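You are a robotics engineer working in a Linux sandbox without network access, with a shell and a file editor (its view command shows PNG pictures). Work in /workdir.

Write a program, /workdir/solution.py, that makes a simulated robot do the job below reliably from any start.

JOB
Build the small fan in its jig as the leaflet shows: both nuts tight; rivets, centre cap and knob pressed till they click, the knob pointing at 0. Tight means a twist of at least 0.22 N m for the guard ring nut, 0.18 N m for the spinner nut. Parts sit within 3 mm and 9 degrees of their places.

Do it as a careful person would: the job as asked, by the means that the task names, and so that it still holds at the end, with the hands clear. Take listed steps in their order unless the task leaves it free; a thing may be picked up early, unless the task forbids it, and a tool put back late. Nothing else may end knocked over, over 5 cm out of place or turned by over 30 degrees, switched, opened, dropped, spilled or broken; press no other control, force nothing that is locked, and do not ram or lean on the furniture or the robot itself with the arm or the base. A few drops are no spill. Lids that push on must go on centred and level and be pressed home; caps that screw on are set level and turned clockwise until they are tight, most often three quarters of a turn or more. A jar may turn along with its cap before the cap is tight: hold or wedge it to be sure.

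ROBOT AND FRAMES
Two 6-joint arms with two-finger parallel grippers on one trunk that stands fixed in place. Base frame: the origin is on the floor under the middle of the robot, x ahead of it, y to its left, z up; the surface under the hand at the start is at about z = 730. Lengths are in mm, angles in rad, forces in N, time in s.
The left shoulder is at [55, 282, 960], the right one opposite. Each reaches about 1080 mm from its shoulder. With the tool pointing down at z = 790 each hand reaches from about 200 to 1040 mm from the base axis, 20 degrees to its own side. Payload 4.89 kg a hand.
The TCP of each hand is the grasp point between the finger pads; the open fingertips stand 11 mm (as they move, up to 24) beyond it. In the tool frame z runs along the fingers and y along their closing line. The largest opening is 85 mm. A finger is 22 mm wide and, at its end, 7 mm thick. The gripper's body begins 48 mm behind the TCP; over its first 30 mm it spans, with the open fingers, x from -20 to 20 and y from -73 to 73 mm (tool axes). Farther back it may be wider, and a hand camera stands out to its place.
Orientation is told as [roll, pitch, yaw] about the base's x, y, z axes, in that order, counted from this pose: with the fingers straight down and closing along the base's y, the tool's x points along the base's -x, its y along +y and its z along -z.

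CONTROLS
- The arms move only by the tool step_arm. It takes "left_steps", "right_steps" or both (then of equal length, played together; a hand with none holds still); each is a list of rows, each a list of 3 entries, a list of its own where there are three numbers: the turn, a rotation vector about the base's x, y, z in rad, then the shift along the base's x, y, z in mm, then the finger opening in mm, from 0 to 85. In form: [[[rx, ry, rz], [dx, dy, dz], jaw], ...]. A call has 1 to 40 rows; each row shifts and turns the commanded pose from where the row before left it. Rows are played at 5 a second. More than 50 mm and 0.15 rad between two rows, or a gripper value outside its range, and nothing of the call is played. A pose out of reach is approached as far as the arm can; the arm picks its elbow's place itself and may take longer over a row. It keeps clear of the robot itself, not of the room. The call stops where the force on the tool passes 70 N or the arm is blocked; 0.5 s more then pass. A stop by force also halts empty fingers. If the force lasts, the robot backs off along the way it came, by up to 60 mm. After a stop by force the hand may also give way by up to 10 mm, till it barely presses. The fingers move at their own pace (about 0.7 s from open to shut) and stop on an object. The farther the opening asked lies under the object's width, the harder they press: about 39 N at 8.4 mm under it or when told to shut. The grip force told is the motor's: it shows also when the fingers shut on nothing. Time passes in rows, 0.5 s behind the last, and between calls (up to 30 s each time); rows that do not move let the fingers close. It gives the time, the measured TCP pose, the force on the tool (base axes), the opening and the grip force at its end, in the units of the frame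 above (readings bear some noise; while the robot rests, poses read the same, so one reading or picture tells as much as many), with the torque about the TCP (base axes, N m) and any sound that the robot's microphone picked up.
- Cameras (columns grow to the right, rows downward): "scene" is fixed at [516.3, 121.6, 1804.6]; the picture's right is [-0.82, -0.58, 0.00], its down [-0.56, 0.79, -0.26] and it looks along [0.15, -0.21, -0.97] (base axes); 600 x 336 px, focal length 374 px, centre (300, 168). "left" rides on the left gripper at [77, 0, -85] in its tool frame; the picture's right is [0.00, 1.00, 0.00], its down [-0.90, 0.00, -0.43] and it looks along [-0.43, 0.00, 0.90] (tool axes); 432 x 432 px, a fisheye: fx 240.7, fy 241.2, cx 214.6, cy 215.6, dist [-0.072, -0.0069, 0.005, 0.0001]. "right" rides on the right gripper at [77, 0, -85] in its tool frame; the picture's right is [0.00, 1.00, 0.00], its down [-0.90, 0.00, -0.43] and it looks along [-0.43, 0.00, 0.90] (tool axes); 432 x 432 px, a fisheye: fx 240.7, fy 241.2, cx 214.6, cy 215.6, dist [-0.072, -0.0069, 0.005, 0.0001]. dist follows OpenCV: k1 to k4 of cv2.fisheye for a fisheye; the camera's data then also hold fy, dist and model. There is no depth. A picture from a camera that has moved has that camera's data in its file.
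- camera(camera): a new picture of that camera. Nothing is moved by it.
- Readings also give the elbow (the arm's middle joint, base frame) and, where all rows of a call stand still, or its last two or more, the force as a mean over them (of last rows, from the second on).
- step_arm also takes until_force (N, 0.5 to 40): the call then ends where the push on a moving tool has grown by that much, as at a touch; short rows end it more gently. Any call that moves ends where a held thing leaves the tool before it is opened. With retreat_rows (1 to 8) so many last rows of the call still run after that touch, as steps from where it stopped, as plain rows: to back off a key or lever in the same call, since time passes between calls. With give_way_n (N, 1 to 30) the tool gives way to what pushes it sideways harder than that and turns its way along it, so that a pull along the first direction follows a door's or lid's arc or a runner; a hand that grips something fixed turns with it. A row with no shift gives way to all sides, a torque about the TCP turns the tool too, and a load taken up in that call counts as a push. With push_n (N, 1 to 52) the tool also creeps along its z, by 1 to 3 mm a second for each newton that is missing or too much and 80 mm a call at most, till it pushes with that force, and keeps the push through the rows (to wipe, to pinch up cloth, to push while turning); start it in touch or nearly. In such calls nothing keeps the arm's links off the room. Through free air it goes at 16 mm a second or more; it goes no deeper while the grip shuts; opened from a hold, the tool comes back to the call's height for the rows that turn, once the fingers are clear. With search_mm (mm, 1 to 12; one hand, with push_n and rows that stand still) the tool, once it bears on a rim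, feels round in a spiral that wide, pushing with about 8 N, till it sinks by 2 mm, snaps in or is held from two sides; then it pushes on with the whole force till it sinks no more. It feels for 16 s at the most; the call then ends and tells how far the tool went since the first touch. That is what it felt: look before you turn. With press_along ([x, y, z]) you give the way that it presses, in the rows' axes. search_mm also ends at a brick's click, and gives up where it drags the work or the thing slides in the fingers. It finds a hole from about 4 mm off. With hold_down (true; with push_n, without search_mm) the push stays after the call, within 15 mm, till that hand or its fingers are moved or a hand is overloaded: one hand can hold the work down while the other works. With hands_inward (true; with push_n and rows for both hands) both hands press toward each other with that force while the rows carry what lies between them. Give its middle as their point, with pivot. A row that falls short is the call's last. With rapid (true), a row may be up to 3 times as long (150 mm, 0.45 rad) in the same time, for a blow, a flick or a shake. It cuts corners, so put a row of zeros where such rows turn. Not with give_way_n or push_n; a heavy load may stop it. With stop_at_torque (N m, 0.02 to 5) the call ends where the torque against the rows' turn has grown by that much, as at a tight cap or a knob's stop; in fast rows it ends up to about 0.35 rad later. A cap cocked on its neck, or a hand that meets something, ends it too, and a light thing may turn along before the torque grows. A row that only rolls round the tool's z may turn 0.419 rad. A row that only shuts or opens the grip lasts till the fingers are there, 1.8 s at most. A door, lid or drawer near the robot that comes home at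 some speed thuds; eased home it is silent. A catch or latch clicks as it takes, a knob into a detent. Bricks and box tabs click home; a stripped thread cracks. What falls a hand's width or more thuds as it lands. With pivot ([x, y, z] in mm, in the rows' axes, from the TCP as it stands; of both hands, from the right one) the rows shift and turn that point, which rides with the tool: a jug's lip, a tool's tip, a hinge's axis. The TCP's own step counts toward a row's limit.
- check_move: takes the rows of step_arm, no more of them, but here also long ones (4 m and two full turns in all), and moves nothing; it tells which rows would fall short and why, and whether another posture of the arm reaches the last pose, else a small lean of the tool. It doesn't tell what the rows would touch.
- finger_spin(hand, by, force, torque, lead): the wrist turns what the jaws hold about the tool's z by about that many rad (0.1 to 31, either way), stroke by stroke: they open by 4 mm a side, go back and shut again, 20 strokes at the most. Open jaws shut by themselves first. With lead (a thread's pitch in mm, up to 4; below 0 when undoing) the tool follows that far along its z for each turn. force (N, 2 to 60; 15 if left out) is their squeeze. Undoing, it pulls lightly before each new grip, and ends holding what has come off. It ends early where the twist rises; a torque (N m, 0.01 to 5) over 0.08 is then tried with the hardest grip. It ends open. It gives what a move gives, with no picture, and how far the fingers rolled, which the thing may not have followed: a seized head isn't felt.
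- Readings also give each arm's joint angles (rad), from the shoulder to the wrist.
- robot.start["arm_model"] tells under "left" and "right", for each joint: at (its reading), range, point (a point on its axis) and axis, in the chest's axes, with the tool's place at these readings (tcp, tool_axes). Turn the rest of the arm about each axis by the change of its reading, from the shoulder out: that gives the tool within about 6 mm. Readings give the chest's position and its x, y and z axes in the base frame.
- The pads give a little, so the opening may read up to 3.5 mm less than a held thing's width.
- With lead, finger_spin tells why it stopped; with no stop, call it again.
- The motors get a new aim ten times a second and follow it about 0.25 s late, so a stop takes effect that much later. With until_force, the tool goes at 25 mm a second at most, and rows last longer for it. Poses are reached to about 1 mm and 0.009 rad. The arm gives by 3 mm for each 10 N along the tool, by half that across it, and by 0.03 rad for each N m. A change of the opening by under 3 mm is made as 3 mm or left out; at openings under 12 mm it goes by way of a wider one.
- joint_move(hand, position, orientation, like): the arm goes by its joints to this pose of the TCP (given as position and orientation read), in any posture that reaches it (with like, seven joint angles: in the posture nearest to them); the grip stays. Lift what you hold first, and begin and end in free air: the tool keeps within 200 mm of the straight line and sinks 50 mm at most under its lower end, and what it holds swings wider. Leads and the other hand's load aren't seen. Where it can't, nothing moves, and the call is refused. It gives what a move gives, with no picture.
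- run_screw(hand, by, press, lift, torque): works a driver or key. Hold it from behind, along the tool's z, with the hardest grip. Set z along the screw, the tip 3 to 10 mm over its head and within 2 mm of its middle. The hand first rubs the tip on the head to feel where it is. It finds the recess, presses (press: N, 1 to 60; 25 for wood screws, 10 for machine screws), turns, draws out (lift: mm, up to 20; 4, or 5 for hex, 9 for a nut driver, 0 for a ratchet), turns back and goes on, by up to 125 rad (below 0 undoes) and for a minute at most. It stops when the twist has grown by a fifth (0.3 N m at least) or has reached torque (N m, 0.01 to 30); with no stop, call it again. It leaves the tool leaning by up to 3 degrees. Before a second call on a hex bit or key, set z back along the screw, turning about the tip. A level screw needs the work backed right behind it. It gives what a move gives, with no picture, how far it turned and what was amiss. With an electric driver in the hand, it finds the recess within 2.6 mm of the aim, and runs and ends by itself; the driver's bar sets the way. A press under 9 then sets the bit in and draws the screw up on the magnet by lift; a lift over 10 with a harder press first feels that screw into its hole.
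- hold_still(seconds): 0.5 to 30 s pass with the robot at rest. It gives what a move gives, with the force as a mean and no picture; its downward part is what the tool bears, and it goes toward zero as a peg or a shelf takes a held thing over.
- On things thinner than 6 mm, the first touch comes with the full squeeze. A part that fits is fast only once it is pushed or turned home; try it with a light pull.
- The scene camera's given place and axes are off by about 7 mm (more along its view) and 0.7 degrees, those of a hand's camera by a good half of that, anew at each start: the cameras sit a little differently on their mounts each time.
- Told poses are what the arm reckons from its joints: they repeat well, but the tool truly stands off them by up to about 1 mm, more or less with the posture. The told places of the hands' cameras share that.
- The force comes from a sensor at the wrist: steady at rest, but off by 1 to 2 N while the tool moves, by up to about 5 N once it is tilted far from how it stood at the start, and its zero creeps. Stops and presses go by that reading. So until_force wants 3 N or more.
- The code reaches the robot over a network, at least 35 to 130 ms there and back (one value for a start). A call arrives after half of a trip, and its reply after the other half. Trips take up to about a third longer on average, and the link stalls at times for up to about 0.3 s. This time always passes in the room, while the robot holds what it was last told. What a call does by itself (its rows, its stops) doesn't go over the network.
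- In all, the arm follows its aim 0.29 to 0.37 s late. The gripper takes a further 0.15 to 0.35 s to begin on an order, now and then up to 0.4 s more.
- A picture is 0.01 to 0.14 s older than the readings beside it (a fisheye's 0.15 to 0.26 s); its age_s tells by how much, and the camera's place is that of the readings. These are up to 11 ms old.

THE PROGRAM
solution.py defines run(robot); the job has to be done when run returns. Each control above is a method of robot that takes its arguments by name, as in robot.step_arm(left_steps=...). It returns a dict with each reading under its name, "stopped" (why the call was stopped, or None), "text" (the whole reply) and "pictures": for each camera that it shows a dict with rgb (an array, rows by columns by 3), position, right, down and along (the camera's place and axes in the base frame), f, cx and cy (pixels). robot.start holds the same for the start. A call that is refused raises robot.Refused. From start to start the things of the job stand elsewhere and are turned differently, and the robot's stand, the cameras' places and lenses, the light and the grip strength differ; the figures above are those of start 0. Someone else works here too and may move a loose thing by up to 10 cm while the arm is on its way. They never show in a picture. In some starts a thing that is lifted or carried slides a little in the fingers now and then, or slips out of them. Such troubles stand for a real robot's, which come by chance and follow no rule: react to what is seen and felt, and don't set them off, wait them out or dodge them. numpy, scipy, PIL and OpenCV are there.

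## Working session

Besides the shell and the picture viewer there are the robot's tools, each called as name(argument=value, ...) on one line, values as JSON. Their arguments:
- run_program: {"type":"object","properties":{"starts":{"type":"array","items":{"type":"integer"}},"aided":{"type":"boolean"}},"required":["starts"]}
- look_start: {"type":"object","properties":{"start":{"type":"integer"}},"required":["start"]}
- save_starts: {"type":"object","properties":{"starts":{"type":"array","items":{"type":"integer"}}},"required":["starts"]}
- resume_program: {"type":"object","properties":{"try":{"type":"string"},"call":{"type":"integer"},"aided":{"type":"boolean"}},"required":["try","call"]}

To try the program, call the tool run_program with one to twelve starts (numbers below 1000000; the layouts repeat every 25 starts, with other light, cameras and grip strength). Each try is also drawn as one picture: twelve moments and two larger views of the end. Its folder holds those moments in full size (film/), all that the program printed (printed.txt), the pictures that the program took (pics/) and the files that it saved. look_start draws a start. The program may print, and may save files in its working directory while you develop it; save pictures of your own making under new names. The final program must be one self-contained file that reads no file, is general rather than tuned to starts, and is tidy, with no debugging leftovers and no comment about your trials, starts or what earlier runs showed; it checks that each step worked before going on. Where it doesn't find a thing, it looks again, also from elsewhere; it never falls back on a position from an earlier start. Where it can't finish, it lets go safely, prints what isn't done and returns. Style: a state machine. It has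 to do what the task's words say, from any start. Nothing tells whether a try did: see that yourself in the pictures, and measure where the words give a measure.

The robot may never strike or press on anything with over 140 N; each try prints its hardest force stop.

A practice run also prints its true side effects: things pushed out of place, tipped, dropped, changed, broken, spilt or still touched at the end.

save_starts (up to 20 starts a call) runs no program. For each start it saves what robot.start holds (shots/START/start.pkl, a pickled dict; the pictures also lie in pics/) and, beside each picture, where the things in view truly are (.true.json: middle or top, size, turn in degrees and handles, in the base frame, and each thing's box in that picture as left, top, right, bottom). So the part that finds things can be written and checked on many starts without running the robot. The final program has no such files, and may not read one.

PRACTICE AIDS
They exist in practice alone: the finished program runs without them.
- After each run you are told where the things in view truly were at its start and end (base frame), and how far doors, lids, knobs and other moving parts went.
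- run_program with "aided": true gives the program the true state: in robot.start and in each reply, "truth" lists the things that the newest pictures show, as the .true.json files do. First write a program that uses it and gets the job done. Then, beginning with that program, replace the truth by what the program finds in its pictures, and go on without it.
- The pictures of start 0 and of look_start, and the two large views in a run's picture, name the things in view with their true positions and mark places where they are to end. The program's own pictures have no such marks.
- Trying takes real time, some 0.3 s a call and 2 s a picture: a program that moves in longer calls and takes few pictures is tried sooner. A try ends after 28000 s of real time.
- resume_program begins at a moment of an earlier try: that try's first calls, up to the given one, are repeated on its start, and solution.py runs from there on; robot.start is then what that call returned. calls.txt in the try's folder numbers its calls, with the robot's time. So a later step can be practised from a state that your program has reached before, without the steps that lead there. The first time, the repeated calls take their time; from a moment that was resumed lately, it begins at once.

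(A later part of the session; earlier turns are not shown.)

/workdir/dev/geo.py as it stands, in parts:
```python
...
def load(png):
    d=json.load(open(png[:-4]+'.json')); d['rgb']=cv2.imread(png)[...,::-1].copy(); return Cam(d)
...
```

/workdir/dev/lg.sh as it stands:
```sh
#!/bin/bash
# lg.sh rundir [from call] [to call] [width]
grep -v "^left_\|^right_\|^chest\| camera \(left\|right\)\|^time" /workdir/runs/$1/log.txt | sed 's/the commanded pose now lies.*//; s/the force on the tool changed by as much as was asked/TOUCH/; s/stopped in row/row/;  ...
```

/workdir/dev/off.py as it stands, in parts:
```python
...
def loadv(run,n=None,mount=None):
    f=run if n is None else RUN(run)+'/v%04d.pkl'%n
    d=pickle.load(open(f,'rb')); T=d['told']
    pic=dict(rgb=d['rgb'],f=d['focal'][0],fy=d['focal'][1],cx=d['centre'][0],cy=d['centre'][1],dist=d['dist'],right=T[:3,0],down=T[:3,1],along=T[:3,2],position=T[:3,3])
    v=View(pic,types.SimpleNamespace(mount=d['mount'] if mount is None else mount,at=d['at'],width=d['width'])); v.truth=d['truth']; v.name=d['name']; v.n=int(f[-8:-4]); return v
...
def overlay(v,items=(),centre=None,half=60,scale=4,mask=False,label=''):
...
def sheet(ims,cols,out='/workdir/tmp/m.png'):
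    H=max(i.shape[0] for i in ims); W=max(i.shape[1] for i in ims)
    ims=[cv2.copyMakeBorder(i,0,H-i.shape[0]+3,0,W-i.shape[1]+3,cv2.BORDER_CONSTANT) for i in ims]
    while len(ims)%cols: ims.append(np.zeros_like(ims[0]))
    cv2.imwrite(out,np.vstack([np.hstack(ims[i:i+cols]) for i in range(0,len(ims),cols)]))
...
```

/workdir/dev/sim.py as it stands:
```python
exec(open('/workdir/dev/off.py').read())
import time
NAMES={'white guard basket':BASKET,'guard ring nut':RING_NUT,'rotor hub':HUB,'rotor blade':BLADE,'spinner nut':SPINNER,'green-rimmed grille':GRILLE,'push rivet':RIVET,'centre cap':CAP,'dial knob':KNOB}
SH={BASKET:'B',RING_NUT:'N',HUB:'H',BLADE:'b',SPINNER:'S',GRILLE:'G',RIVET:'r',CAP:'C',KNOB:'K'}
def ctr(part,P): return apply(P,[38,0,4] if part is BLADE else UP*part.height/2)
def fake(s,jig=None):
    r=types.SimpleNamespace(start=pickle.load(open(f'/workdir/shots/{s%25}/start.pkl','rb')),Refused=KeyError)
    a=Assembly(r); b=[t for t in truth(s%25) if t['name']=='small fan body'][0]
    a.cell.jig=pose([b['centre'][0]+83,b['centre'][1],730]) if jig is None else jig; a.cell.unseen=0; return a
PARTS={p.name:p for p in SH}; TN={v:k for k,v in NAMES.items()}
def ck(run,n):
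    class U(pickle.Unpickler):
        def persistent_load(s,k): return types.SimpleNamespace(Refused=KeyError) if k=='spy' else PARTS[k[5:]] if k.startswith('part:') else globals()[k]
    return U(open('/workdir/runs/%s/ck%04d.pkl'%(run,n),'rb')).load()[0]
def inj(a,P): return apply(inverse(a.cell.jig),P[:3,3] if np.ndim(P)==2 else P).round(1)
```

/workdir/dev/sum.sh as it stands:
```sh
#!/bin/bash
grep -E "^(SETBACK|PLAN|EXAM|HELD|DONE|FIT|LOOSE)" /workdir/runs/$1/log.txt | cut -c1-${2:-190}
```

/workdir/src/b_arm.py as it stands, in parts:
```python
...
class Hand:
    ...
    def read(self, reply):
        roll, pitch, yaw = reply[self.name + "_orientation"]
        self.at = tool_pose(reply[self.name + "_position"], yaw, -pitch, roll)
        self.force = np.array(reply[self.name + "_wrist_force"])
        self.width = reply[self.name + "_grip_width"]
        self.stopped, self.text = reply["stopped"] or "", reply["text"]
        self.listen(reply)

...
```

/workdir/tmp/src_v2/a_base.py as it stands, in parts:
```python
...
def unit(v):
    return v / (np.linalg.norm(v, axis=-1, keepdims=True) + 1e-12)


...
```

run_program(starts=[100,101,102,103,114,104,108,111,118,121,123,115], aided=true)

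```text
start 100: the program ran to its end; ended at 709 s after 323 calls; force stops 0; side effects: none; picture: runs/023_start100/film.png
truly, at the start (base frame, mm): white guard basket middle [818.0, 212.0, 764.0], turned -90.0 degrees; rotor hub middle [665.0, 132.0, 748.0], turned -73.0 degrees; rotor blade middle [644.0, -164.0, 752.0], turned 0.0 degrees; rotor blade middle [644.0, -242.0, 752.0], turned 0.0 degrees; rotor blade middle [644.0, -320.0, 752.0], turned 0.0 degrees; green-rimmed grille middle [818.0, -328.0, 760.0], turned -90.0 degrees; guard ring nut middle [689.0, 45.0, 746.0], turned 179.0 degrees; spinner nut middle [581.0, 230.0, 746.0], turned -12.0 degrees; push rivet middle [601.0, -405.0, 746.0], turned 52.0 degrees; push rivet middle [668.0, -393.0, 753.0], turned -90.0 degrees; push rivet middle [650.0, -467.0, 739.0], turned -57.0 degrees; push rivet middle [668.0, -436.0, 753.0], turned -90.0 degrees; centre cap middle [650.0, 349.0, 745.0], turned 15.0 degrees; dial knob middle [646.0, 197.0, 747.0], turned 177.0 degrees; small fan body middle [734.0, -58.0, 800.0], turned -90.0 degrees; fan jig board middle [763.0, -58.0, 792.0], turned -90.0 degrees
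truly, at the end (base frame, mm): white guard basket middle [819.0, -57.0, 839.0], turned -89.0 degrees; rotor hub middle [819.0, -57.0, 844.0], turned -87.0 degrees; rotor blade middle [871.0, -56.0, 839.0], turned 2.0 degrees; rotor blade middle [644.0, -231.0, 747.0], turned -14.0 degrees; rotor blade middle [792.0, -13.0, 840.0], turned 123.0 degrees; green-rimmed grille middle [821.0, -331.0, 760.0], turned -90.0 degrees; guard ring nut middle [819.0, -57.0, 824.0], turned 162.0 degrees; spinner nut middle [581.0, 230.0, 746.0], turned -12.0 degrees; push rivet middle [602.0, -405.0, 746.0], turned 52.0 degrees; push rivet middle [650.0, -468.0, 739.0], turned -55.0 degrees; centre cap middle [650.0, 350.0, 745.0], turned 14.0 degrees; dial knob middle [646.0, 197.0, 747.0], turned 177.0 degrees
blade: the right hand was held up: stopped in row 9 (right hand): the held thing left the tool; the commanded pose is now the measured one
blade: it is not in sight
blade: it is not in sight
blade: it is not in sight
Not done: blade, spinner nut, grille, rivet, rivet, rivet, rivet, centre cap, knob

start 101: the program ran to its end; ended at 1127 s after 487 calls; force stops 0; side effects: none; picture: runs/023_start101/film.png
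truly, at the start (base frame, mm): white guard basket middle [803.0, 232.0, 764.0], turned 86.0 degrees; rotor hub middle [567.0, 163.0, 748.0], turned 50.0 degrees; rotor blade middle [594.0, -114.0, 752.0], turned 0.0 degrees; rotor blade middle [594.0, -192.0, 752.0], turned 0.0 degrees; rotor blade middle [594.0, -270.0, 752.0], turned 0.0 degrees; green-rimmed grille middle [788.0, -365.0, 760.0], turned 103.0 degrees; guard ring nut middle [598.0, 92.0, 746.0], turned -90.0 degrees; spinner nut middle [598.0, 237.0, 749.0], turned -90.0 degrees; push rivet middle [573.0, -343.0, 753.0], turned -90.0 degrees; push rivet middle [618.0, -343.0, 753.0], turned -90.0 degrees; push rivet middle [546.0, -385.0, 746.0], turned 11.0 degrees; push rivet middle [618.0, -386.0, 753.0], turned -90.0 degrees; centre cap middle [630.0, 333.0, 747.0], turned -13.0 degrees; dial knob middle [569.0, 301.0, 747.0], turned -77.0 degrees; small fan body middle [684.0, -8.0, 800.0], turned -90.0 degrees; fan jig board middle [713.0, -8.0, 792.0], turned -90.0 degrees
truly, at the end (base frame, mm): white guard basket middle [769.0, -7.0, 839.0], turned 90.0 degrees; rotor hub middle [769.0, -8.0, 844.0], turned 30.0 degrees; rotor blade middle [821.0, -9.0, 841.0], turned 0.0 degrees; rotor blade middle [742.0, -53.0, 841.0], turned -120.0 degrees; rotor blade middle [743.0, 38.0, 841.0], turned 121.0 degrees; green-rimmed grille middle [769.0, -7.0, 879.0], turned 90.0 degrees; guard ring nut middle [769.0, -8.0, 824.0], turned -64.0 degrees; spinner nut middle [769.0, -8.0, 863.0], turned -96.0 degrees; push rivet middle [854.0, 79.0, 862.0], turned -48.0 degrees; push rivet middle [684.0, -93.0, 862.0], turned -56.0 degrees; push rivet middle [683.0, 78.0, 862.0], turned -10.0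 degrees; push rivet middle [855.0, -92.0, 862.0], turned -114.0 degrees; centre cap middle [769.0, -7.0, 898.0], turned -23.0 degrees; dial knob middle [601.0, -8.0, 784.0], turned -91.0 degrees
The fan is built.

start 102: the program ran to its end; ended at 1252 s after 550 calls; force stops 0; side effects: none; picture: runs/023_start102/film.png
truly, at the start (base frame, mm): white guard basket middle [930.0, 333.0, 764.0], turned 180.0 degrees; rotor hub middle [698.0, 167.0, 748.0], turned -90.0 degrees; rotor blade middle [694.0, -114.0, 752.0], turned 0.0 degrees; rotor blade middle [694.0, -192.0, 752.0], turned 0.0 degrees; rotor blade middle [694.0, -270.0, 752.0], turned 0.0 degrees; green-rimmed grille middle [893.0, -348.0, 760.0], turned -86.0 degrees; guard ring nut middle [698.0, 92.0, 746.0], turned -90.0 degrees; spinner nut middle [631.0, 320.0, 746.0], turned 129.0 degrees; push rivet middle [673.0, -343.0, 753.0], turned -90.0 degrees; push rivet middle [722.0, -320.0, 746.0], turned 85.0 degrees; push rivet middle [630.0, -375.0, 737.0], turned 128.0 degrees; push rivet middle [718.0, -386.0, 753.0], turned -90.0 degrees; centre cap middle [676.0, 395.0, 746.0], turned -179.0 degrees; dial knob middle [748.0, 321.0, 747.0], turned -59.0 degrees; small fan body middle [784.0, -8.0, 800.0], turned -90.0 degrees; fan jig board middle [813.0, -8.0, 792.0], turned -90.0 degrees
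truly, at the end (base frame, mm): white guard basket middle [869.0, -10.0, 839.0], turned 180.0 degrees; rotor hub middle [868.0, -9.0, 844.0], turned -90.0 degrees; rotor blade middle [842.0, 36.0, 841.0], turned 121.0 degrees; rotor blade middle [921.0, -10.0, 841.0], turned 0.0 degrees; rotor blade middle [841.0, -54.0, 841.0], turned -120.0 degrees; green-rimmed grille middle [868.0, -10.0, 879.0], turned -90.0 degrees; guard ring nut middle [868.0, -9.0, 824.0], turned -127.0 degrees; spinner nut middle [868.0, -9.0, 863.0], turned 95.0 degrees; push rivet middle [783.0, 76.0, 862.0], turned 18.0 degrees; centre cap middle [868.0, -10.0, 898.0], turned 153.0 degrees; dial knob middle [700.0, -7.0, 784.0], turned -90.0 degrees
rivet: it stands 4.9 mm above its seat
The fan is built.

start 103: the program ran to its end; ended at 1154 s after 515 calls; force stops 0; side effects: none; picture: runs/023_start103/film.png
truly, at the start (base frame, mm): white guard basket middle [846.0, 284.0, 764.0], turned 85.0 degrees; rotor hub middle [581.0, 123.0, 745.0], turned 170.0 degrees; rotor blade middle [644.0, -114.0, 752.0], turned 0.0 degrees; rotor blade middle [644.0, -192.0, 752.0], turned 0.0 degrees; rotor blade middle [644.0, -270.0, 752.0], turned 0.0 degrees; green-rimmed grille middle [849.0, -327.0, 760.0], turned 16.0 degrees; guard ring nut middle [649.0, 106.0, 746.0], turned -93.0 degrees; spinner nut middle [648.0, 237.0, 749.0], turned -90.0 degrees; push rivet middle [596.0, -342.0, 746.0], turned 9.0 degrees; push rivet middle [668.0, -343.0, 753.0], turned -90.0 degrees; push rivet middle [603.0, -373.0, 746.0], turned -97.0 degrees; push rivet middle [668.0, -386.0, 753.0], turned -90.0 degrees; centre cap middle [613.0, 344.0, 747.0],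 turned 85.0 degrees; dial knob middle [595.0, 265.0, 747.0], turned -87.0 degrees; small fan body middle [734.0, -8.0, 800.0], turned -90.0 degrees; fan jig board middle [763.0, -8.0, 792.0], turned -90.0 degrees
truly, at the end (base frame, mm): white guard basket middle [818.0, -7.0, 839.0], turned 91.0 degrees; rotor hub middle [818.0, -7.0, 844.0], turned 153.0 degrees; rotor blade middle [793.0, -53.0, 841.0], turned -117.0 degrees; rotor blade middle [790.0, 38.0, 841.0], turned 123.0 degrees; rotor blade middle [870.0, -5.0, 841.0], turned 3.0 degrees; green-rimmed grille middle [817.0, -7.0, 879.0], turned 1.0 degrees; guard ring nut middle [818.0, -7.0, 824.0], turned -96.0 degrees; spinner nut middle [818.0, -7.0, 863.0], turned 72.0 degrees; push rivet middle [731.0, 77.0, 862.0], turned -66.0 degrees; push rivet middle [902.0, 80.0, 862.0], turned -54.0 degrees; push rivet middle [733.0, -94.0, 862.0], turned 30.0 degrees; push rivet middle [904.0, -91.0, 862.0], turned -101.0 degrees; centre cap middle [817.0, -7.0, 898.0], turned 64.0 degrees; dial knob middle [650.0, -8.0, 784.0], turned -90.0 degrees
The fan is built.

start 114: the program ran to its end; ended at 1472 s after 680 calls; force stops 0; side effects: none; picture: runs/023_start114/film.png
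truly, at the start (base frame, mm): white guard basket middle [785.0, 243.0, 764.0], turned -169.0 degrees; rotor hub middle [567.0, 165.0, 748.0], turned 163.0 degrees; rotor blade middle [594.0, -113.0, 752.0], turned 0.0 degrees; rotor blade middle [594.0, -191.0, 752.0], turned 0.0 degrees; rotor blade middle [594.0, -269.0, 752.0], turned 0.0 degrees; green-rimmed grille middle [768.0, -278.0, 760.0], turned -90.0 degrees; guard ring nut middle [565.0, 94.0, 746.0], turned -74.0 degrees; spinner nut middle [598.0, 237.0, 749.0], turned -90.0 degrees; push rivet middle [573.0, -343.0, 753.0], turned -90.0 degrees; push rivet middle [618.0, -343.0, 753.0], turned -90.0 degrees; push rivet middle [570.0, -419.0, 742.0], turned -59.0 degrees; push rivet middle [618.0, -386.0, 753.0], turned -90.0 degrees; centre cap middle [598.0, 357.0, 747.0], turned -90.0 degrees; dial knob middle [598.0, 297.0, 747.0], turned -65.0 degrees; small fan body middle [684.0, -8.0, 800.0], turned -90.0 degrees; fan jig board middle [713.0, -8.0, 792.0], turned -90.0 degrees
truly, at the end (base frame, mm): white guard basket middle [768.0, -10.0, 839.0], turned -180.0 degrees; rotor hub middle [768.0, -10.0, 844.0], turned 149.0 degrees; rotor blade middle [740.0, -54.0, 841.0], turned -121.0 degrees; rotor blade middle [820.0, -12.0, 841.0], turned -1.0 degrees; rotor blade middle [743.0, 36.0, 841.0], turned 119.0 degrees; green-rimmed grille middle [767.0, -10.0, 879.0], turned -90.0 degrees; guard ring nut middle [767.0, -10.0, 824.0], turned -69.0 degrees; spinner nut middle [767.0, -10.0, 863.0], turned -111.0 degrees; push rivet middle [854.0, -95.0, 862.0], turned -112.0 degrees; push rivet middle [853.0, 76.0, 862.0], turned -64.0 degrees; push rivet middle [683.0, -95.0, 862.0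], turned 4.0 degrees; push rivet middle [682.0, 76.0, 862.0], turned 35.0 degrees; centre cap middle [767.0, -10.0, 898.0], turned -125.0 degrees; dial knob middle [599.0, -7.0, 784.0], turned -91.0 degrees
basket: the left hand was held up: stopped in row 4 (left hand): the held thing left the tool; the commanded pose is now the measured one
blade: the right hand was held up: stopped in row 8 (right hand): the held thing left the tool; the commanded pose is now the measured one
rivet: it stands 5.0 mm above its seat
rivet: it stands 13.3 mm above its seat
rivet: it stands 5.0 mm above its seat
rivet: it stands 5.1 mm above its seat
rivet: the fingers are 23.9 mm apart, not on the part
The fan is built.

start 104: the program ran to its end; ended at 1000 s after 443 calls; force stops 0; side effects: none; picture: runs/023_start104/film.png
truly, at the start (base frame, mm): white guard basket middle [861.0, 269.0, 764.0], turned -86.0 degrees; rotor hub middle [681.0, 171.0, 748.0], turned -26.0 degrees; rotor blade middle [644.0, -114.0, 752.0], turned 0.0 degrees; rotor blade middle [644.0, -192.0, 752.0], turned 0.0 degrees; rotor blade middle [644.0, -270.0, 752.0], turned 0.0 degrees; green-rimmed grille middle [838.0, -271.0, 760.0], turned -94.0 degrees; guard ring nut middle [610.0, 168.0, 746.0], turned 96.0 degrees; spinner nut middle [648.0, 237.0, 749.0], turned -90.0 degrees; push rivet middle [623.0, -343.0, 753.0], turned -90.0 degrees; push rivet middle [668.0, -343.0, 753.0], turned -90.0 degrees; push rivet middle [638.0, -419.0, 737.0], turned -60.0 degrees; push rivet middle [668.0, -386.0, 753.0], turned -90.0 degrees; centre cap middle [659.0, 396.0, 746.0], turned -145.0 degrees; dial knob middle [648.0, 297.0, 747.0], turned -65.0 degrees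; small fan body middle [734.0, -8.0, 800.0], turned -90.0 degrees; fan jig board middle [763.0, -8.0, 792.0], turned -90.0 degrees
truly, at the end (base frame, mm): white guard basket middle [818.0, -7.0, 839.0], turned -90.0 degrees; rotor hub middle [818.0, -8.0, 844.0], turned -87.0 degrees; rotor blade middle [793.0, -54.0, 841.0], turned -117.0 degrees; rotor blade middle [790.0, 36.0, 841.0], turned 123.0 degrees; rotor blade middle [871.0, -7.0, 841.0], turned 3.0 degrees; green-rimmed grille middle [819.0, -7.0, 879.0], turned -90.0 degrees; guard ring nut middle [818.0, -8.0, 824.0], turned 78.0 degrees; spinner nut middle [818.0, -8.0, 863.0], turned 70.0 degrees; push rivet middle [733.0, -93.0, 862.0], turned -53.0 degrees; push rivet middle [905.0, -92.0, 862.0], turned -96.0 degrees; push rivet middle [638.0, -419.0, 737.0], turned -60.0 degrees; push rivet middle [903.0, 79.0, 862.0], turned -53.0 degrees; centre cap middle [659.0, 397.0, 746.0], turned -144.0 degrees; dial knob middle [648.0, 297.0, 747.0], turned -65.0 degrees
rivet: no grasp fits
rivet: no grasp fits
rivet: no grasp fits
rivet: no grasp fits
rivet: no grasp fits
rivet: no grasp fits
rivet: no grasp fits
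rivet: no grasp fits
rivet: no grasp fits
Not done: rivet, centre cap, knob

start 108: the program ran to its end; ended at 1081 s after 496 calls; force stops 0; side effects: none; picture: runs/023_start108/film.png
truly, at the start (base frame, mm): white guard basket middle [718.0, 162.0, 764.0], turned -90.0 degrees; rotor hub middle [484.0, 141.0, 746.0], turned 176.0 degrees; rotor blade middle [544.0, -214.0, 752.0], turned 0.0 degrees; rotor blade middle [544.0, -292.0, 752.0], turned 0.0 degrees; rotor blade middle [544.0, -370.0, 752.0], turned 0.0 degrees; green-rimmed grille middle [743.0, -434.0, 760.0], turned 174.0 degrees; guard ring nut middle [564.0, 72.0, 746.0], turned 130.0 degrees; spinner nut middle [548.0, 137.0, 749.0], turned -90.0 degrees; push rivet middle [523.0, -443.0, 753.0], turned -90.0 degrees; push rivet middle [568.0, -443.0, 753.0], turned -90.0 degrees; push rivet middle [482.0, -475.0, 738.0], turned -102.0 degrees; push rivet middle [568.0, -486.0, 753.0], turned -90.0 degrees; centre cap middle [500.0, 294.0, 744.0], turned -72.0 degrees; dial knob middle [574.0, 196.0, 747.0], turned 170.0 degrees; small fan body middle [634.0, -108.0, 800.0], turned -90.0 degrees; fan jig board middle [663.0, -108.0, 792.0], turned -90.0 degrees
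truly, at the end (base frame, mm): white guard basket middle [718.0, -109.0, 839.0], turned -89.0 degrees; rotor hub middle [717.0, -109.0, 844.0], turned 150.0 degrees; rotor blade middle [690.0, -155.0, 841.0], turned -119.0 degrees; rotor blade middle [769.0, -110.0, 841.0], turned 0.0 degrees; rotor blade middle [691.0, -63.0, 841.0], turned 120.0 degrees; green-rimmed grille middle [717.0, -109.0, 879.0], turned -179.0 degrees; guard ring nut middle [717.0, -109.0, 824.0], turned 107.0 degrees; spinner nut middle [717.0, -109.0, 863.0], turned -106.0 degrees; push rivet middle [633.0, -195.0, 862.0], turned -42.0 degrees; push rivet middle [804.0, -193.0, 862.0], turned -95.0 degrees; push rivet middle [631.0, -24.0, 862.0], turned -148.0 degrees; push rivet middle [802.0, -22.0, 862.0], turned -36.0 degrees; centre cap middle [717.0, -109.0, 898.0], turned -108.0 degrees; dial knob middle [549.0, -109.0, 784.0], turned -89.0 degrees
hub: it stands 2.7 mm above its seat
The fan is built.

start 111: the program ran to its end; ended at 1181 s after 557 calls; force stops 0; side effects: none; picture: runs/023_start111/film.png
truly, at the start (base frame, mm): white guard basket middle [836.0, 365.0, 764.0], turned -69.0 degrees; rotor hub middle [595.0, 155.0, 748.0], turned 133.0 degrees; rotor blade middle [644.0, -114.0, 752.0], turned 0.0 degrees; rotor blade middle [644.0, -192.0, 752.0], turned 0.0 degrees; rotor blade middle [644.0, -270.0, 752.0], turned 0.0 degrees; green-rimmed grille middle [818.0, -278.0, 760.0], turned -90.0 degrees; guard ring nut middle [760.0, -126.0, 746.0], turned -7.0 degrees; spinner nut middle [586.0, 235.0, 747.0], turned 58.0 degrees; push rivet middle [623.0, -343.0, 753.0], turned -90.0 degrees; push rivet middle [661.0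, -320.0, 746.0], turned 89.0 degrees; push rivet middle [589.0, -381.0, 740.0], turned -164.0 degrees; push rivet middle [668.0, -386.0, 753.0], turned -90.0 degrees; centre cap middle [621.0, 368.0, 747.0], turned 56.0 degrees; dial knob middle [648.0, 297.0, 747.0], turned -65.0 degrees; small fan body middle [734.0, -8.0, 800.0], turned -90.0 degrees; fan jig board middle [763.0, -8.0, 792.0], turned -90.0 degrees
truly, at the end (base frame, mm): white guard basket middle [818.0, -9.0, 839.0], turned -90.0 degrees; rotor hub middle [818.0, -10.0, 844.0], turned 151.0 degrees; rotor blade middle [870.0, -10.0, 841.0], turned 1.0 degrees; rotor blade middle [792.0, 36.0, 841.0], turned 121.0 degrees; rotor blade middle [792.0, -55.0, 841.0], turned -119.0 degrees; green-rimmed grille middle [818.0, -9.0, 879.0], turned -90.0 degrees; guard ring nut middle [818.0, -9.0, 824.0], turned -88.0 degrees; spinner nut middle [818.0, -9.0, 863.0], turned -114.0 degrees; push rivet middle [733.0, -94.0, 862.0], turned 45.0 degrees; push rivet middle [733.0, 77.0, 862.0], turned -45.0 degrees; push rivet middle [904.0, 77.0, 862.0], turned -51.0 degrees; centre cap middle [818.0, -9.0, 898.0], turned 41.0 degrees; dial knob middle [650.0, -8.0, 784.0], turned -91.0 degrees
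blade: the right hand was held up: stopped in row 8 (right hand): the held thing left the tool; the commanded pose is now the measured one
The fan is built.

start 118: the program ran to its end; ended at 431 s after 174 calls; force stops 0; side effects: none; picture: runs/023_start118/film.png
truly, at the start (base frame, mm): white guard basket middle [718.0, 212.0, 764.0], turned -90.0 degrees; rotor hub middle [576.0, 56.0, 748.0], turned -42.0 degrees; rotor blade middle [544.0, -164.0, 752.0], turned 0.0 degrees; rotor blade middle [544.0, -242.0, 752.0], turned 0.0 degrees; rotor blade middle [544.0, -320.0, 752.0], turned 0.0 degrees; green-rimmed grille middle [718.0, -328.0, 760.0], turned -90.0 degrees; guard ring nut middle [489.0, 30.0, 745.0], turned 82.0 degrees; spinner nut middle [494.0, 185.0, 749.0], turned -151.0 degrees; push rivet middle [458.0, -397.0, 737.0], turned 47.0 degrees; push rivet middle [582.0, -372.0, 746.0], turned -35.0 degrees; push rivet middle [508.0, -455.0, 746.0], turned 148.0 degrees; push rivet middle [568.0, -436.0, 753.0], turned -90.0 degrees; centre cap middle [560.0, 331.0, 747.0], turned -132.0 degrees; dial knob middle [548.0, 247.0, 747.0], turned -65.0 degrees; small fan body middle [634.0, -58.0, 800.0], turned -90.0 degrees; fan jig board middle [663.0, -58.0, 792.0], turned -90.0 degrees
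truly, at the end (base frame, mm): white guard basket middle [719.0, -58.0, 839.0], turned -90.0 degrees; rotor hub middle [551.0, 79.0, 748.0], turned -43.0 degrees; rotor blade middle [544.0, -164.0, 752.0], turned 0.0 degrees; rotor blade middle [544.0, -242.0, 752.0], turned 0.0 degrees; rotor blade middle [544.0, -320.0, 752.0], turned 0.0 degrees; green-rimmed grille middle [718.0, -328.0, 760.0], turned -90.0 degrees; guard ring nut middle [489.0, 30.0, 745.0], turned 82.0 degrees; spinner nut middle [494.0, 185.0, 749.0], turned -151.0 degrees; push rivet middle [458.0, -397.0, 737.0], turned 47.0 degrees; push rivet middle [582.0, -371.0, 746.0], turned 47.0 degrees; push rivet middle [508.0, -455.0, 746.0], turned 70.0 degrees; push rivet middle [568.0, -436.0, 753.0], turned -90.0 degrees; centre cap middle [560.0, 331.0, 747.0], turned -132.0 degrees; dial knob middle [548.0, 247.0, 747.0], turned -65.0 degrees
guard ring nut: it is not in sight
guard ring nut: it is not in sight
guard ring nut: it is not in sight
Not done: guard ring nut, hub, blade, blade, blade, spinner nut, grille, rivet, rivet, rivet, rivet, centre cap, knob

start 121: the program ran to its end; ended at 1191 s after 484 calls; force stops 0; side effects: none; picture: runs/023_start121/film.png
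truly, at the start (base frame, mm): white guard basket middle [864.0, 301.0, 764.0], turned 95.0 degrees; rotor hub middle [649.0, 165.0, 748.0], turned -74.0 degrees; rotor blade middle [694.0, -164.0, 752.0], turned 0.0 degrees; rotor blade middle [694.0, -242.0, 752.0], turned 0.0 degrees; rotor blade middle [694.0, -320.0, 752.0], turned 0.0 degrees; green-rimmed grille middle [897.0, -318.0, 760.0], turned -75.0 degrees; guard ring nut middle [698.0, 42.0, 746.0], turned -90.0 degrees; spinner nut middle [630.0, 49.0, 746.0], turned -57.0 degrees; push rivet middle [602.0, -428.0, 737.0], turned 40.0 degrees; push rivet middle [718.0, -393.0, 753.0], turned -90.0 degrees; push rivet middle [673.0, -436.0, 753.0], turned -90.0 degrees; push rivet middle [718.0, -436.0, 753.0], turned -90.0 degrees; centre cap middle [634.0, 347.0, 743.0], turned -67.0 degrees; dial knob middle [714.0, 237.0, 747.0], turned -17.0 degrees
truly, at the end (base frame, mm): white guard basket middle [868.0, -58.0, 839.0], turned 0.0 degrees; rotor hub middle [868.0, -58.0, 844.0], turned -89.0 degrees; rotor blade middle [842.0, -12.0, 841.0], turned 121.0 degrees; rotor blade middle [920.0, -58.0, 841.0], turned 1.0 degrees; rotor blade middle [841.0, -103.0, 841.0], turned -119.0 degrees; green-rimmed grille middle [869.0, -58.0, 879.0], turned -90.0 degrees; guard ring nut middle [868.0, -58.0, 824.0], turned -34.0 degrees; spinner nut middle [868.0, -58.0, 863.0], turned -72.0 degrees; push rivet middle [782.0, 27.0, 862.0], turned -136.0 degrees; push rivet middle [953.0, 29.0, 862.0], turned -67.0 degrees; push rivet middle [783.0, -144.0, 862.0], turned -42.0 degrees; centre cap middle [869.0, -58.0, 898.0], turned -112.0 degrees; dial knob middle [700.0, -59.0, 784.0], turned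 -82.0 degrees
The fan is built.

start 123: the program ran to its end; ended at 1093 s after 512 calls; force stops 0; side effects: none; picture: runs/023_start123/film.png
truly, at the start (base frame, mm): white guard basket middle [768.0, 162.0, 764.0], turned -90.0 degrees; rotor hub middle [598.0, 67.0, 748.0], turned -90.0 degrees; rotor blade middle [594.0, -214.0, 752.0], turned 0.0 degrees; rotor blade middle [594.0, -292.0, 752.0], turned 0.0 degrees; rotor blade middle [594.0, -370.0, 752.0], turned 0.0 degrees; green-rimmed grille middle [797.0, -434.0, 760.0], turned -88.0 degrees; guard ring nut middle [550.0, -21.0, 746.0], turned -166.0 degrees; spinner nut middle [598.0, 137.0, 749.0], turned -90.0 degrees; push rivet middle [573.0, -443.0, 753.0], turned -90.0 degrees; push rivet middle [657.0, -360.0, 746.0], turned -32.0 degrees; push rivet middle [602.0, -512.0, 741.0], turned -120.0 degrees; push rivet middle [618.0, -486.0, 753.0], turned -90.0 degrees; centre cap middle [565.0, 283.0, 747.0], turned 167.0 degrees; dial knob middle [609.0, 189.0, 747.0], turned 167.0 degrees; small fan body middle [684.0, -108.0, 800.0], turned -90.0 degrees; fan jig board middle [713.0, -108.0, 792.0], turned -90.0 degrees
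truly, at the end (base frame, mm): centre cap middle [565.0, 283.0, 747.0], turned 167.0 degrees; dial knob middle [609.0, 189.0, 747.0], turned 167.0 degrees; small fan body middle [684.0, -108.0, 800.0], turned -90.0 degrees; fan jig board middle [713.0, -108.0, 792.0], turned -90.0 degrees
basket: the left hand was held up: stopped in row 7 (left hand): the held thing left the tool; the commanded pose is now the measured one
centre cap: the right hand was held up: out of reach
centre cap: the right hand was held up: out of reach
centre cap: the right hand was held up: out of reach
centre cap: the right hand was held up: out of reach
centre cap: the right hand was held up: out of reach
centre cap: the right hand was held up: out of reach
centre cap: the right hand was held up: out of reach
centre cap: the right hand was held up: out of reach
centre cap: the right hand was held up: out of reach
centre cap: the right hand was held up: out of reach
centre cap: the right hand was held up: out of reach
centre cap: the right hand was held up: out of reach
centre cap: the right hand was held up: out of reach
Not done: centre cap, knob

start 115: the program ran to its end; ended at 1246 s after 536 calls; force stops 0; side effects: none; picture: runs/023_start115/film.png
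truly, at the start (base frame, mm): white guard basket middle [892.0, 288.0, 764.0], turned -177.0 degrees; rotor hub middle [698.0, 167.0, 748.0], turned -90.0 degrees; rotor blade middle [694.0, -114.0, 752.0], turned 0.0 degrees; rotor blade middle [694.0, -192.0, 752.0], turned 0.0 degrees; rotor blade middle [694.0, -270.0, 752.0], turned 0.0 degrees; green-rimmed grille middle [903.0, -371.0, 759.0], turned 164.0 degrees; guard ring nut middle [729.0, 103.0, 746.0], turned -103.0 degrees; spinner nut middle [634.0, 307.0, 747.0], turned 93.0 degrees; push rivet middle [676.0, -319.0, 746.0], turned -176.0 degrees; push rivet middle [718.0, -343.0, 753.0], turned -90.0 degrees; push rivet middle [673.0, -386.0, 753.0], turned -90.0 degrees; push rivet middle [718.0, -386.0, 753.0], turned -90.0 degrees; centre cap middle [722.0, 336.0, 747.0], turned 11.0 degrees; dial knob middle [709.0, 238.0, 747.0], turned 137.0 degrees; small fan body middle [784.0, -8.0, 800.0], turned -90.0 degrees; fan jig board middle [813.0, -8.0, 792.0], turned -90.0 degrees
truly, at the end (base frame, mm): white guard basket middle [868.0, -7.0, 839.0], turned -180.0 degrees; rotor hub middle [867.0, -8.0, 844.0], turned -90.0 degrees; rotor blade middle [840.0, -53.0, 841.0], turned -120.0 degrees; rotor blade middle [920.0, -10.0, 841.0], turned 0.0 degrees; rotor blade middle [842.0, 38.0, 841.0], turned 120.0 degrees; green-rimmed grille middle [867.0, -7.0, 879.0], turned -180.0 degrees; guard ring nut middle [868.0, -8.0, 824.0], turned -131.0 degrees; spinner nut middle [868.0, -8.0, 863.0], turned 3.0 degrees; push rivet middle [782.0, 78.0, 862.0], turned -31.0 degrees; push rivet middle [783.0, -93.0, 862.0], turned -46.0 degrees; centre cap middle [867.0, -7.0, 898.0], turned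 3.0 degrees; dial knob middle [700.0, -8.0, 784.0], turned -90.0 degrees
blade: the right hand was held up: stopped in row 9 (right hand): the held thing left the tool; the commanded pose is now the measured one
The fan is built.
```

```bash
cd /workdir; echo 123; dev/lg.sh 023_start123 465 482 260 | tail -22; echo 121; dev/lg.sh 023_start121 455 484 230 | grep -v "off aim" | sed -n '/knob/,$p' | tail -32; echo 118;  dev/sum.sh 023_start118 400 | grep -v "^FIT" | head -20
```

```text
123
STATE examine n 469 t1033
#470 t1038 L  24r d[-162.3, 383.4, -139.1] j85 -> 590.8,237.8,790.4 o -0.004,0.304,-0.002 F 1.1,-0.7,-0.4 T 0.11,0.14,-0.04 w 85.1/0 
#472 t1041 L  9r d[-0.1, 90.0, 0.2] j85 -> 590.8,328.2,791.3 o -0.004,0.304,-0.002 F 1,-0.4,-0.7 T 0.08,0.15,-0.01 w 85.1/0 
EXAM choose_grasp 0.72 centre cap@[-201.9, 392.1, 15.8] t2 err[-0.6, 0.4, -1.7] truetilt 0 dyaw 0
STATE choose_grasp n 473 t1041
PLAN right cost 0.11 w 49 open 63 pick 2/4 put 0/1 seat
STATE pick n 473 t1041
#474 t1045 L  14r d[-70.7, 44.1, 268.9] j85 -> 520,372,1059.9 o 0.002,0.002,0 F 1,-0.5,-0.6 T 0.1,0.15,0 w 85.1/0 
#475 t1046 R  1r d[0.0, 0.0, 0.0] j63 -> 520.2,-437.3,1060.1 o 0.004,0,0 F 0.2,-1.3,0.1 T 0.19,0,-0.03 w 63.7/0 
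#476 t1053 R  37r d[43.8, 721.2, -273.8] j63 -> 562.8,268.2,819.7 o -0.007,-0.028,0.845 F -0.1,-0.7,0 T 0.09,-0.03,-0.01 w 63.7/0 right hand out of reach, approached as far as the arm can: row 31 (row 31: the arm would meet the other arm; short by 17.0 mm and 
SETBACK pick 476 the right hand was held up: out of reach
STATE recover n 476 t1053
#477 t1055 R  4r d[0.0, 0.0, 0.0] j63 -> 563,268,819.9 o -0.007,-0.03,0.843 F -0.1,-0.8,0 T 0.1,-0.04,-0.01 w 63.7/0 
#478 t1056 R  1r d[0.0, 0.0, 0.0] j64 -> 563,267.9,819.9 o -0.007,-0.03,0.843 F 0.2,-0.9,-0.4 T 0.11,0.01,-0.01 w 63.7/0 
#479 t1057 R  7r d[0.0, 0.0, 26.0] j64 -> 563.1,267.8,823 o -0.007,-0.03,0.843 F 0.4,-1,-0.5 T 0.14,0.02,0 w 63.7/0 right hand out of reach, approached as far as the arm can: row 2 (row 2: the arm would meet the other arm; short by 3.0 mm and 0.0 rad)
SETBACK recover 479 the right hand was held up: out of reach
STATE recover n 479 t1057
#480 t1058 R  4r d[0.0, 0.0, 0.0] j64 -> 563.1,267.8,822.9 o -0.007,-0.03,0.843 F 0.1,-1.1,-0.1 T 0.16,0,-0.02 w 63.7/0 
#481 t1059 R  1r d[0.0, 0.0, 0.0] j64 -> 563.1,267.8,823 o -0.007,-0.03,0.843 F 0.1,-1.3,-0.3 T 0.19,-0.03,-0.02 w 63.7/0 
#482 t1060 R  7r d[0.0, 0.0, 26.0] j64 -> 563.1,267.8,823 o -0.007,-0.03,0.843 F 0.2,-0.7,-0.4 T 0.1,-0.01,0 w 63.7/0 right hand out of reach, approached as far as the arm can: row 1 (row 1: the arm would meet the other arm; short by 3.0 mm and 0.0 rad)
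SETBACK recover 482 the right hand was held up: out of reach
STATE recover n 482 t1060
121
#462 t1145 L  9r d[-26.7, 46.3, -1.0] j44 -> 713.9,238.4,790 o -0.021,-0.01,0.05 F 0.9,0.8,1.3 T -0.09,0.14,0 w 44/0 
FIT pick [463] share 0.54 [-0.24, -0.36, -0.06, 0.0, 0.0, -0.01]
FIT pick [463] share 0.54 [-0.23, -0.37, -0.06, 0.0, 0.0, -0.01]
#464 t1147 L  3r d[-0.1, -0.6, -9.9] j44 -> 713.4,237.6,780.3 o -0.021,-0.01,0.05 F 0.4,0.4,1 T -0.03,0.05,0 w 44/0 
#465 t1149 L  8r d[0.1, -0.2, -14.0] j44 {'until_force': 5.0}-> 713.7,237.4,766.2 o -0.021,-0.01,0.05 F 0.7,0,1.1 T 0.01,0.1,0 w 44/0 
#466 t1151 L  1r d[0.0, 0.0, 0.0] j0 -> 713.7,237.4,766.2 o -0.019,-0.01,0.047 F 1,0.5,1.2 T -0.04,0.15,0 w 30/46 
#467 t1153 L  8r d[0.0, 0.0, 32.0] j0 -> 713.7,237.4,798.1 o -0.021,-0.01,0.047 F 0.5,0.8,0.4 T -0.09,0.07,-0.01 w 30/46 
STATE carry n 467 t1153
#468 t1157 L  17r d[-14.5, -295.7, 24.0] j0 -> 699.2,-58.4,821.9 o -0.003,-0.003,-1.178 F 1,0.5,0.8 T -0.04,0.15,0.02 w 30/46 
FIT in_hand [469] share 0.45 [-0.17, 0.47, -0.02, 0.01, 0.0, -0.1]
FIT follow_seat [469] share 1.00 [-0.69, -0.32, 0.05, 0.0, 0.0, 0.0]
HELD knob@[-168.4, 0.1, 72.6] t0 err[0.1, -0.3, -0.3] truetilt 1 dyaw -7 vs plan [0.34, 0.02, -0.12, -0.0, 0.01, 0.1]
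STATE insert n 469 t1157
#470 t1159 L  3r d[-0.5, -0.4, -4.8] j0 -> 698.8,-58.6,817.7 o -0.005,-0.016,-1.086 F 0.4,0.4,1 T -0.02,0.06,0.01 w 30/46 
#471 t1162 L  11r d[0.0, 0.0, -16.5] j0 {'until_force': 4.0}-> 698.9,-58.4,804.7 o -0.005,-0.016,-1.086 F 0.2,0.2,2.4 T 0,0.05,0.01 w 30/46 row 11: TOUCH; 
#472 t1163 L  1r d[0.0, 0.0, 0.0] j38 -> 698.8,-58.4,804.6 o -0.005,-0.016,-1.086 F 0.3,0.4,1.2 T -0.04,0.05,0.01 w 38.1/0 
#473 t1165 L  7r d[0.0, 0.0, 26.0] j38 -> 698.9,-58.4,830.3 o -0.005,-0.016,-1.086 F 0.3,0.6,0.4 T -0.05,0.03,0 w 38.1/0 
STATE inspect n 473 t1165
#474 t1169 L  14r d[3.8, 50.9, 22.1] j38 -> 702.4,-7.5,852.7 o 0.002,0,0.005 F 0.7,0,0.5 T 0.02,0.08,0.01 w 38.1/0 
#475 t1171 L  1r d[0.0, 0.0, 0.0] j85 -> 702.5,-7.5,852.7 o 0.002,0,0.005 F 0.6,0.1,0.7 T 0.02,0.07,0.01 w 84.7/0 
#477 t1173 L  9r d[0.1, -102.0, 0.0] j85 -> 703,-109.7,852.4 o 0.002,0,0.005 F 0.9,1.1,0.4 T -0.12,0.14,0.01 w 84.7/0 
FIT inspect [476, 478] share 0.65 [-1.15, -0.41, 3.31, -0.01, 0.09, 0.06]
FIT inspect [476, 478] share 0.65 [-1.15, -0.41, 3.31, -0.01, 0.09, 0.06]
STATE press_home n 478 t1173
#479 t1177 L  12r d[-5.2, 50.6, -26.5] j0 -> 698.1,-59.1,825.8 o 0,-0.002,-0.523 F 0.6,0.1,1 T 0,0.08,0.01 w 0/29 
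#480 t1179 L  9r d[0.0, 0.0, -13.0] j0 {'until_force': 4.0}-> 697.8,-59,817.4 o 0,-0.002,-0.523 F 0.5,0.7,2 T -0.07,0.06,0.02 w 0/35 row 9: TOUCH; 
#481 t1182 L  7r d[0.0, 0.0, 0.0] j0 {'push_n': 30.0, 'press_along': [0, 0, -1]}-> 698,-58.9,815.8 o 0.002,-0.004,-0.523 F -6.1,5,29.9 T 0.12,0.33,0.02 w 0/36 heard: snap
#482 t1183 L  5r d[0.0, 0.0, 0.0] j0 {'push_n': 2.0, 'press_along': [0, 0, -1]}-> 698,-58.9,816 o 0,-0.002,-0.523 F 0.5,0.5,0.9 T -0.04,0.03,0.01 w 0/29 
#483 t1185 L  5r d[0.0, 0.0, 22.0] j0 -> 698.1,-58.8,838.1 o 0,-0.002,-0.523 F 0.8,0.6,0.8 T -0.05,0.12,0.01 w 0/29 
DONE 13 t1185 knob@[-169.8, -0.7, 54.0] t0 err[-2.4, -0.1, 0.2] truetilt 0 dyaw -4 fan [1.8 1.8] -179.5 [([784.0, -58.0, 800.0], -90.0)]
STATE finish n 483 t1185
#484 t1191 L  25r d[-178.0, 480.8, 222.0] j0 -> 519.5,421.7,1059.4 o -0.002,0.005,-0.003 F 0.6,0.1,0.6 T 0.02,0.07,0 w 0/29 
118
LOOSE [('rivet', 1.0, [-262.0, -336.0]), ('rivet', 1.0, [-148.0, -379.0]), ('rivet', 0.93, [-130.0, -316.0]), ('hub', 0.91, [-144.0, 112.0]), ('centre cap', 0.9, [-161.0, 389.0]), ('rivet', 0.84, [-213.0, -394.0]), ('blade', 0.82, [-158.0, -263.0]), ('blade', 0.8, [-158.0, -108.0]), ('basket', 0.8, [-3.0, 269.0]), ('blade', 0.76, [-158.0, -186.0]), ('spinner nut', 0.74, [-225.0, 243.0]), ('grille'
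EXAM choose_grasp 0.82 hub@[-142.5, 113.4, 19.0] t1 err[0.3, 0.2, 1.6] truetilt 0 dyaw -1
PLAN left cost 0.13 w 49 open 63 pick 3/-4 put 3/-6 board
EXAM choose_grasp 0.68 basket@[-1.9, 270.0, 34.8] t0 err[-0.3, 0.1, 1.4] truetilt 0 dyaw -0
PLAN left cost 0.02 w 3 open 17 pick 0/-3 put 0/19 seat
HELD basket@[0.5, 1.4, 159.3] t1 err[-0.3, 0.5, 0.9] truetilt 1 dyaw -0 vs plan [-0.55, 1.95, 3.0, -0.02, -0.0, -0.0]
DONE 0 t189 basket@[0.7, 0.3, 109.0] t0 err[-0.1, 0.3, 0.6] truetilt 0 dyaw -0 fan [0. 0.] 0.0 [([634.0, -58.0, 800.0], -90.0)]
SETBACK find 112 it is not in sight
SETBACK find 141 it is not in sight
SETBACK find 170 it is not in sight
```

```bash
cd /workdir && dev/sum.sh 023_start104 200 | grep -v "^FIT" | tail -22 | head -8; dev/lg.sh 023_start100 200 250 200 | grep -v "off aim" | sed -n '/SETBACK/,$p' | head -12; cat > tmp/t.py <<'E'
exec(open('/workdir/dev/sim.py').read())
def near(run,name,k=3,after=0,sel=lambda t:True):
    out=[]
    for f in sorted(glob.glob(f'/workdir/runs/{run}/v*.pkl')):
        if int(f[-8:-4])<after: continue
        d=pickle.load(open(f,'rb')); T=[t for t in d['truth'] if t['name']==name and sel(t)]
        if T: c=np.array(T[0]['centre']); r=c-d['told'][:3,3]; out.append((np.linalg.norm(r)/max(unit(r)@d['told'][:3,2],0.1)**2,f,c,T[0]))
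    return sorted(out,key=lambda x:x[0])[:k]
ims=[]
for run,name,after,sel in (('023_start118','guard ring nut',0,lambda t:True),('023_start100','rotor blade',240,lambda t:t['centre'][2]<750),('023_start104','push rivet',380,lambda t:t['centre'][2]<740)):
    for _,f,c,t in near(run,name,3,after,sel):
        print(f[-22:],c,t['yaw'],t['tilt']); ims.append(overlay(loadv(f),[],c,55,4))
sheet(ims,3)
E
python3 tmp/t.py
```

```text
EXAM choose_grasp 0.92 rivet@[-196.9, -334.0, 23.0] t1 err[-1.0, 1.3, -0.8] truetilt 0 dyaw 0
PLAN right cost 0.02 w 14 open 28 pick 1/-1 put 0/14 seat
HELD rivet@[-84.8, -85.6, 153.2] t0 err[-1.8, -0.9, -1.6] truetilt 1 dyaw 0 vs plan [-0.2, 0.0, 0.57, 0.0, 0.0, 0.0]
DONE 10 t852 rivet@[-85.3, -87.5, 132.0] t0 err[-0.3, -1.8, -0.8] truetilt 0 dyaw 0 fan [ 2.1 -0. ] 90.0 [([734.0, -8.0, 800.0], -90.0)]
EXAM choose_grasp 0.68 rivet@[-181.4, -409.6, 6.5] t93 err[-0.2, 1.8, -1.3] truetilt 91 dyaw 0
SETBACK choose_grasp 383 no grasp fits
EXAM choose_grasp 0.66 rivet@[-181.2, -409.7, 6.6] t92 err[-0.0, 1.7, -1.2] truetilt 91 dyaw 0
SETBACK choose_grasp 390 no grasp fits
023_start118/v0057.pkl [489.  30. 745.] 82.0 23
023_start118/v0051.pkl [489.  30. 745.] 82.0 23
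023_start118/v0048.pkl [489.  30. 745.] 82.0 23
023_start100/v0304.pkl [ 644. -231.  747.] -14.0 36
023_start100/v0250.pkl [ 644. -231.  747.] -14.0 36
023_start100/v0269.pkl [ 644. -231.  747.] -14.0 36
023_start104/v0388.pkl [ 638. -419.  737.] -60.0 91
023_start104/v0411.pkl [ 638. -419.  737.] -60.0 91
023_start104/v0397.pkl [ 638. -419.  737.] -60.0 91
```

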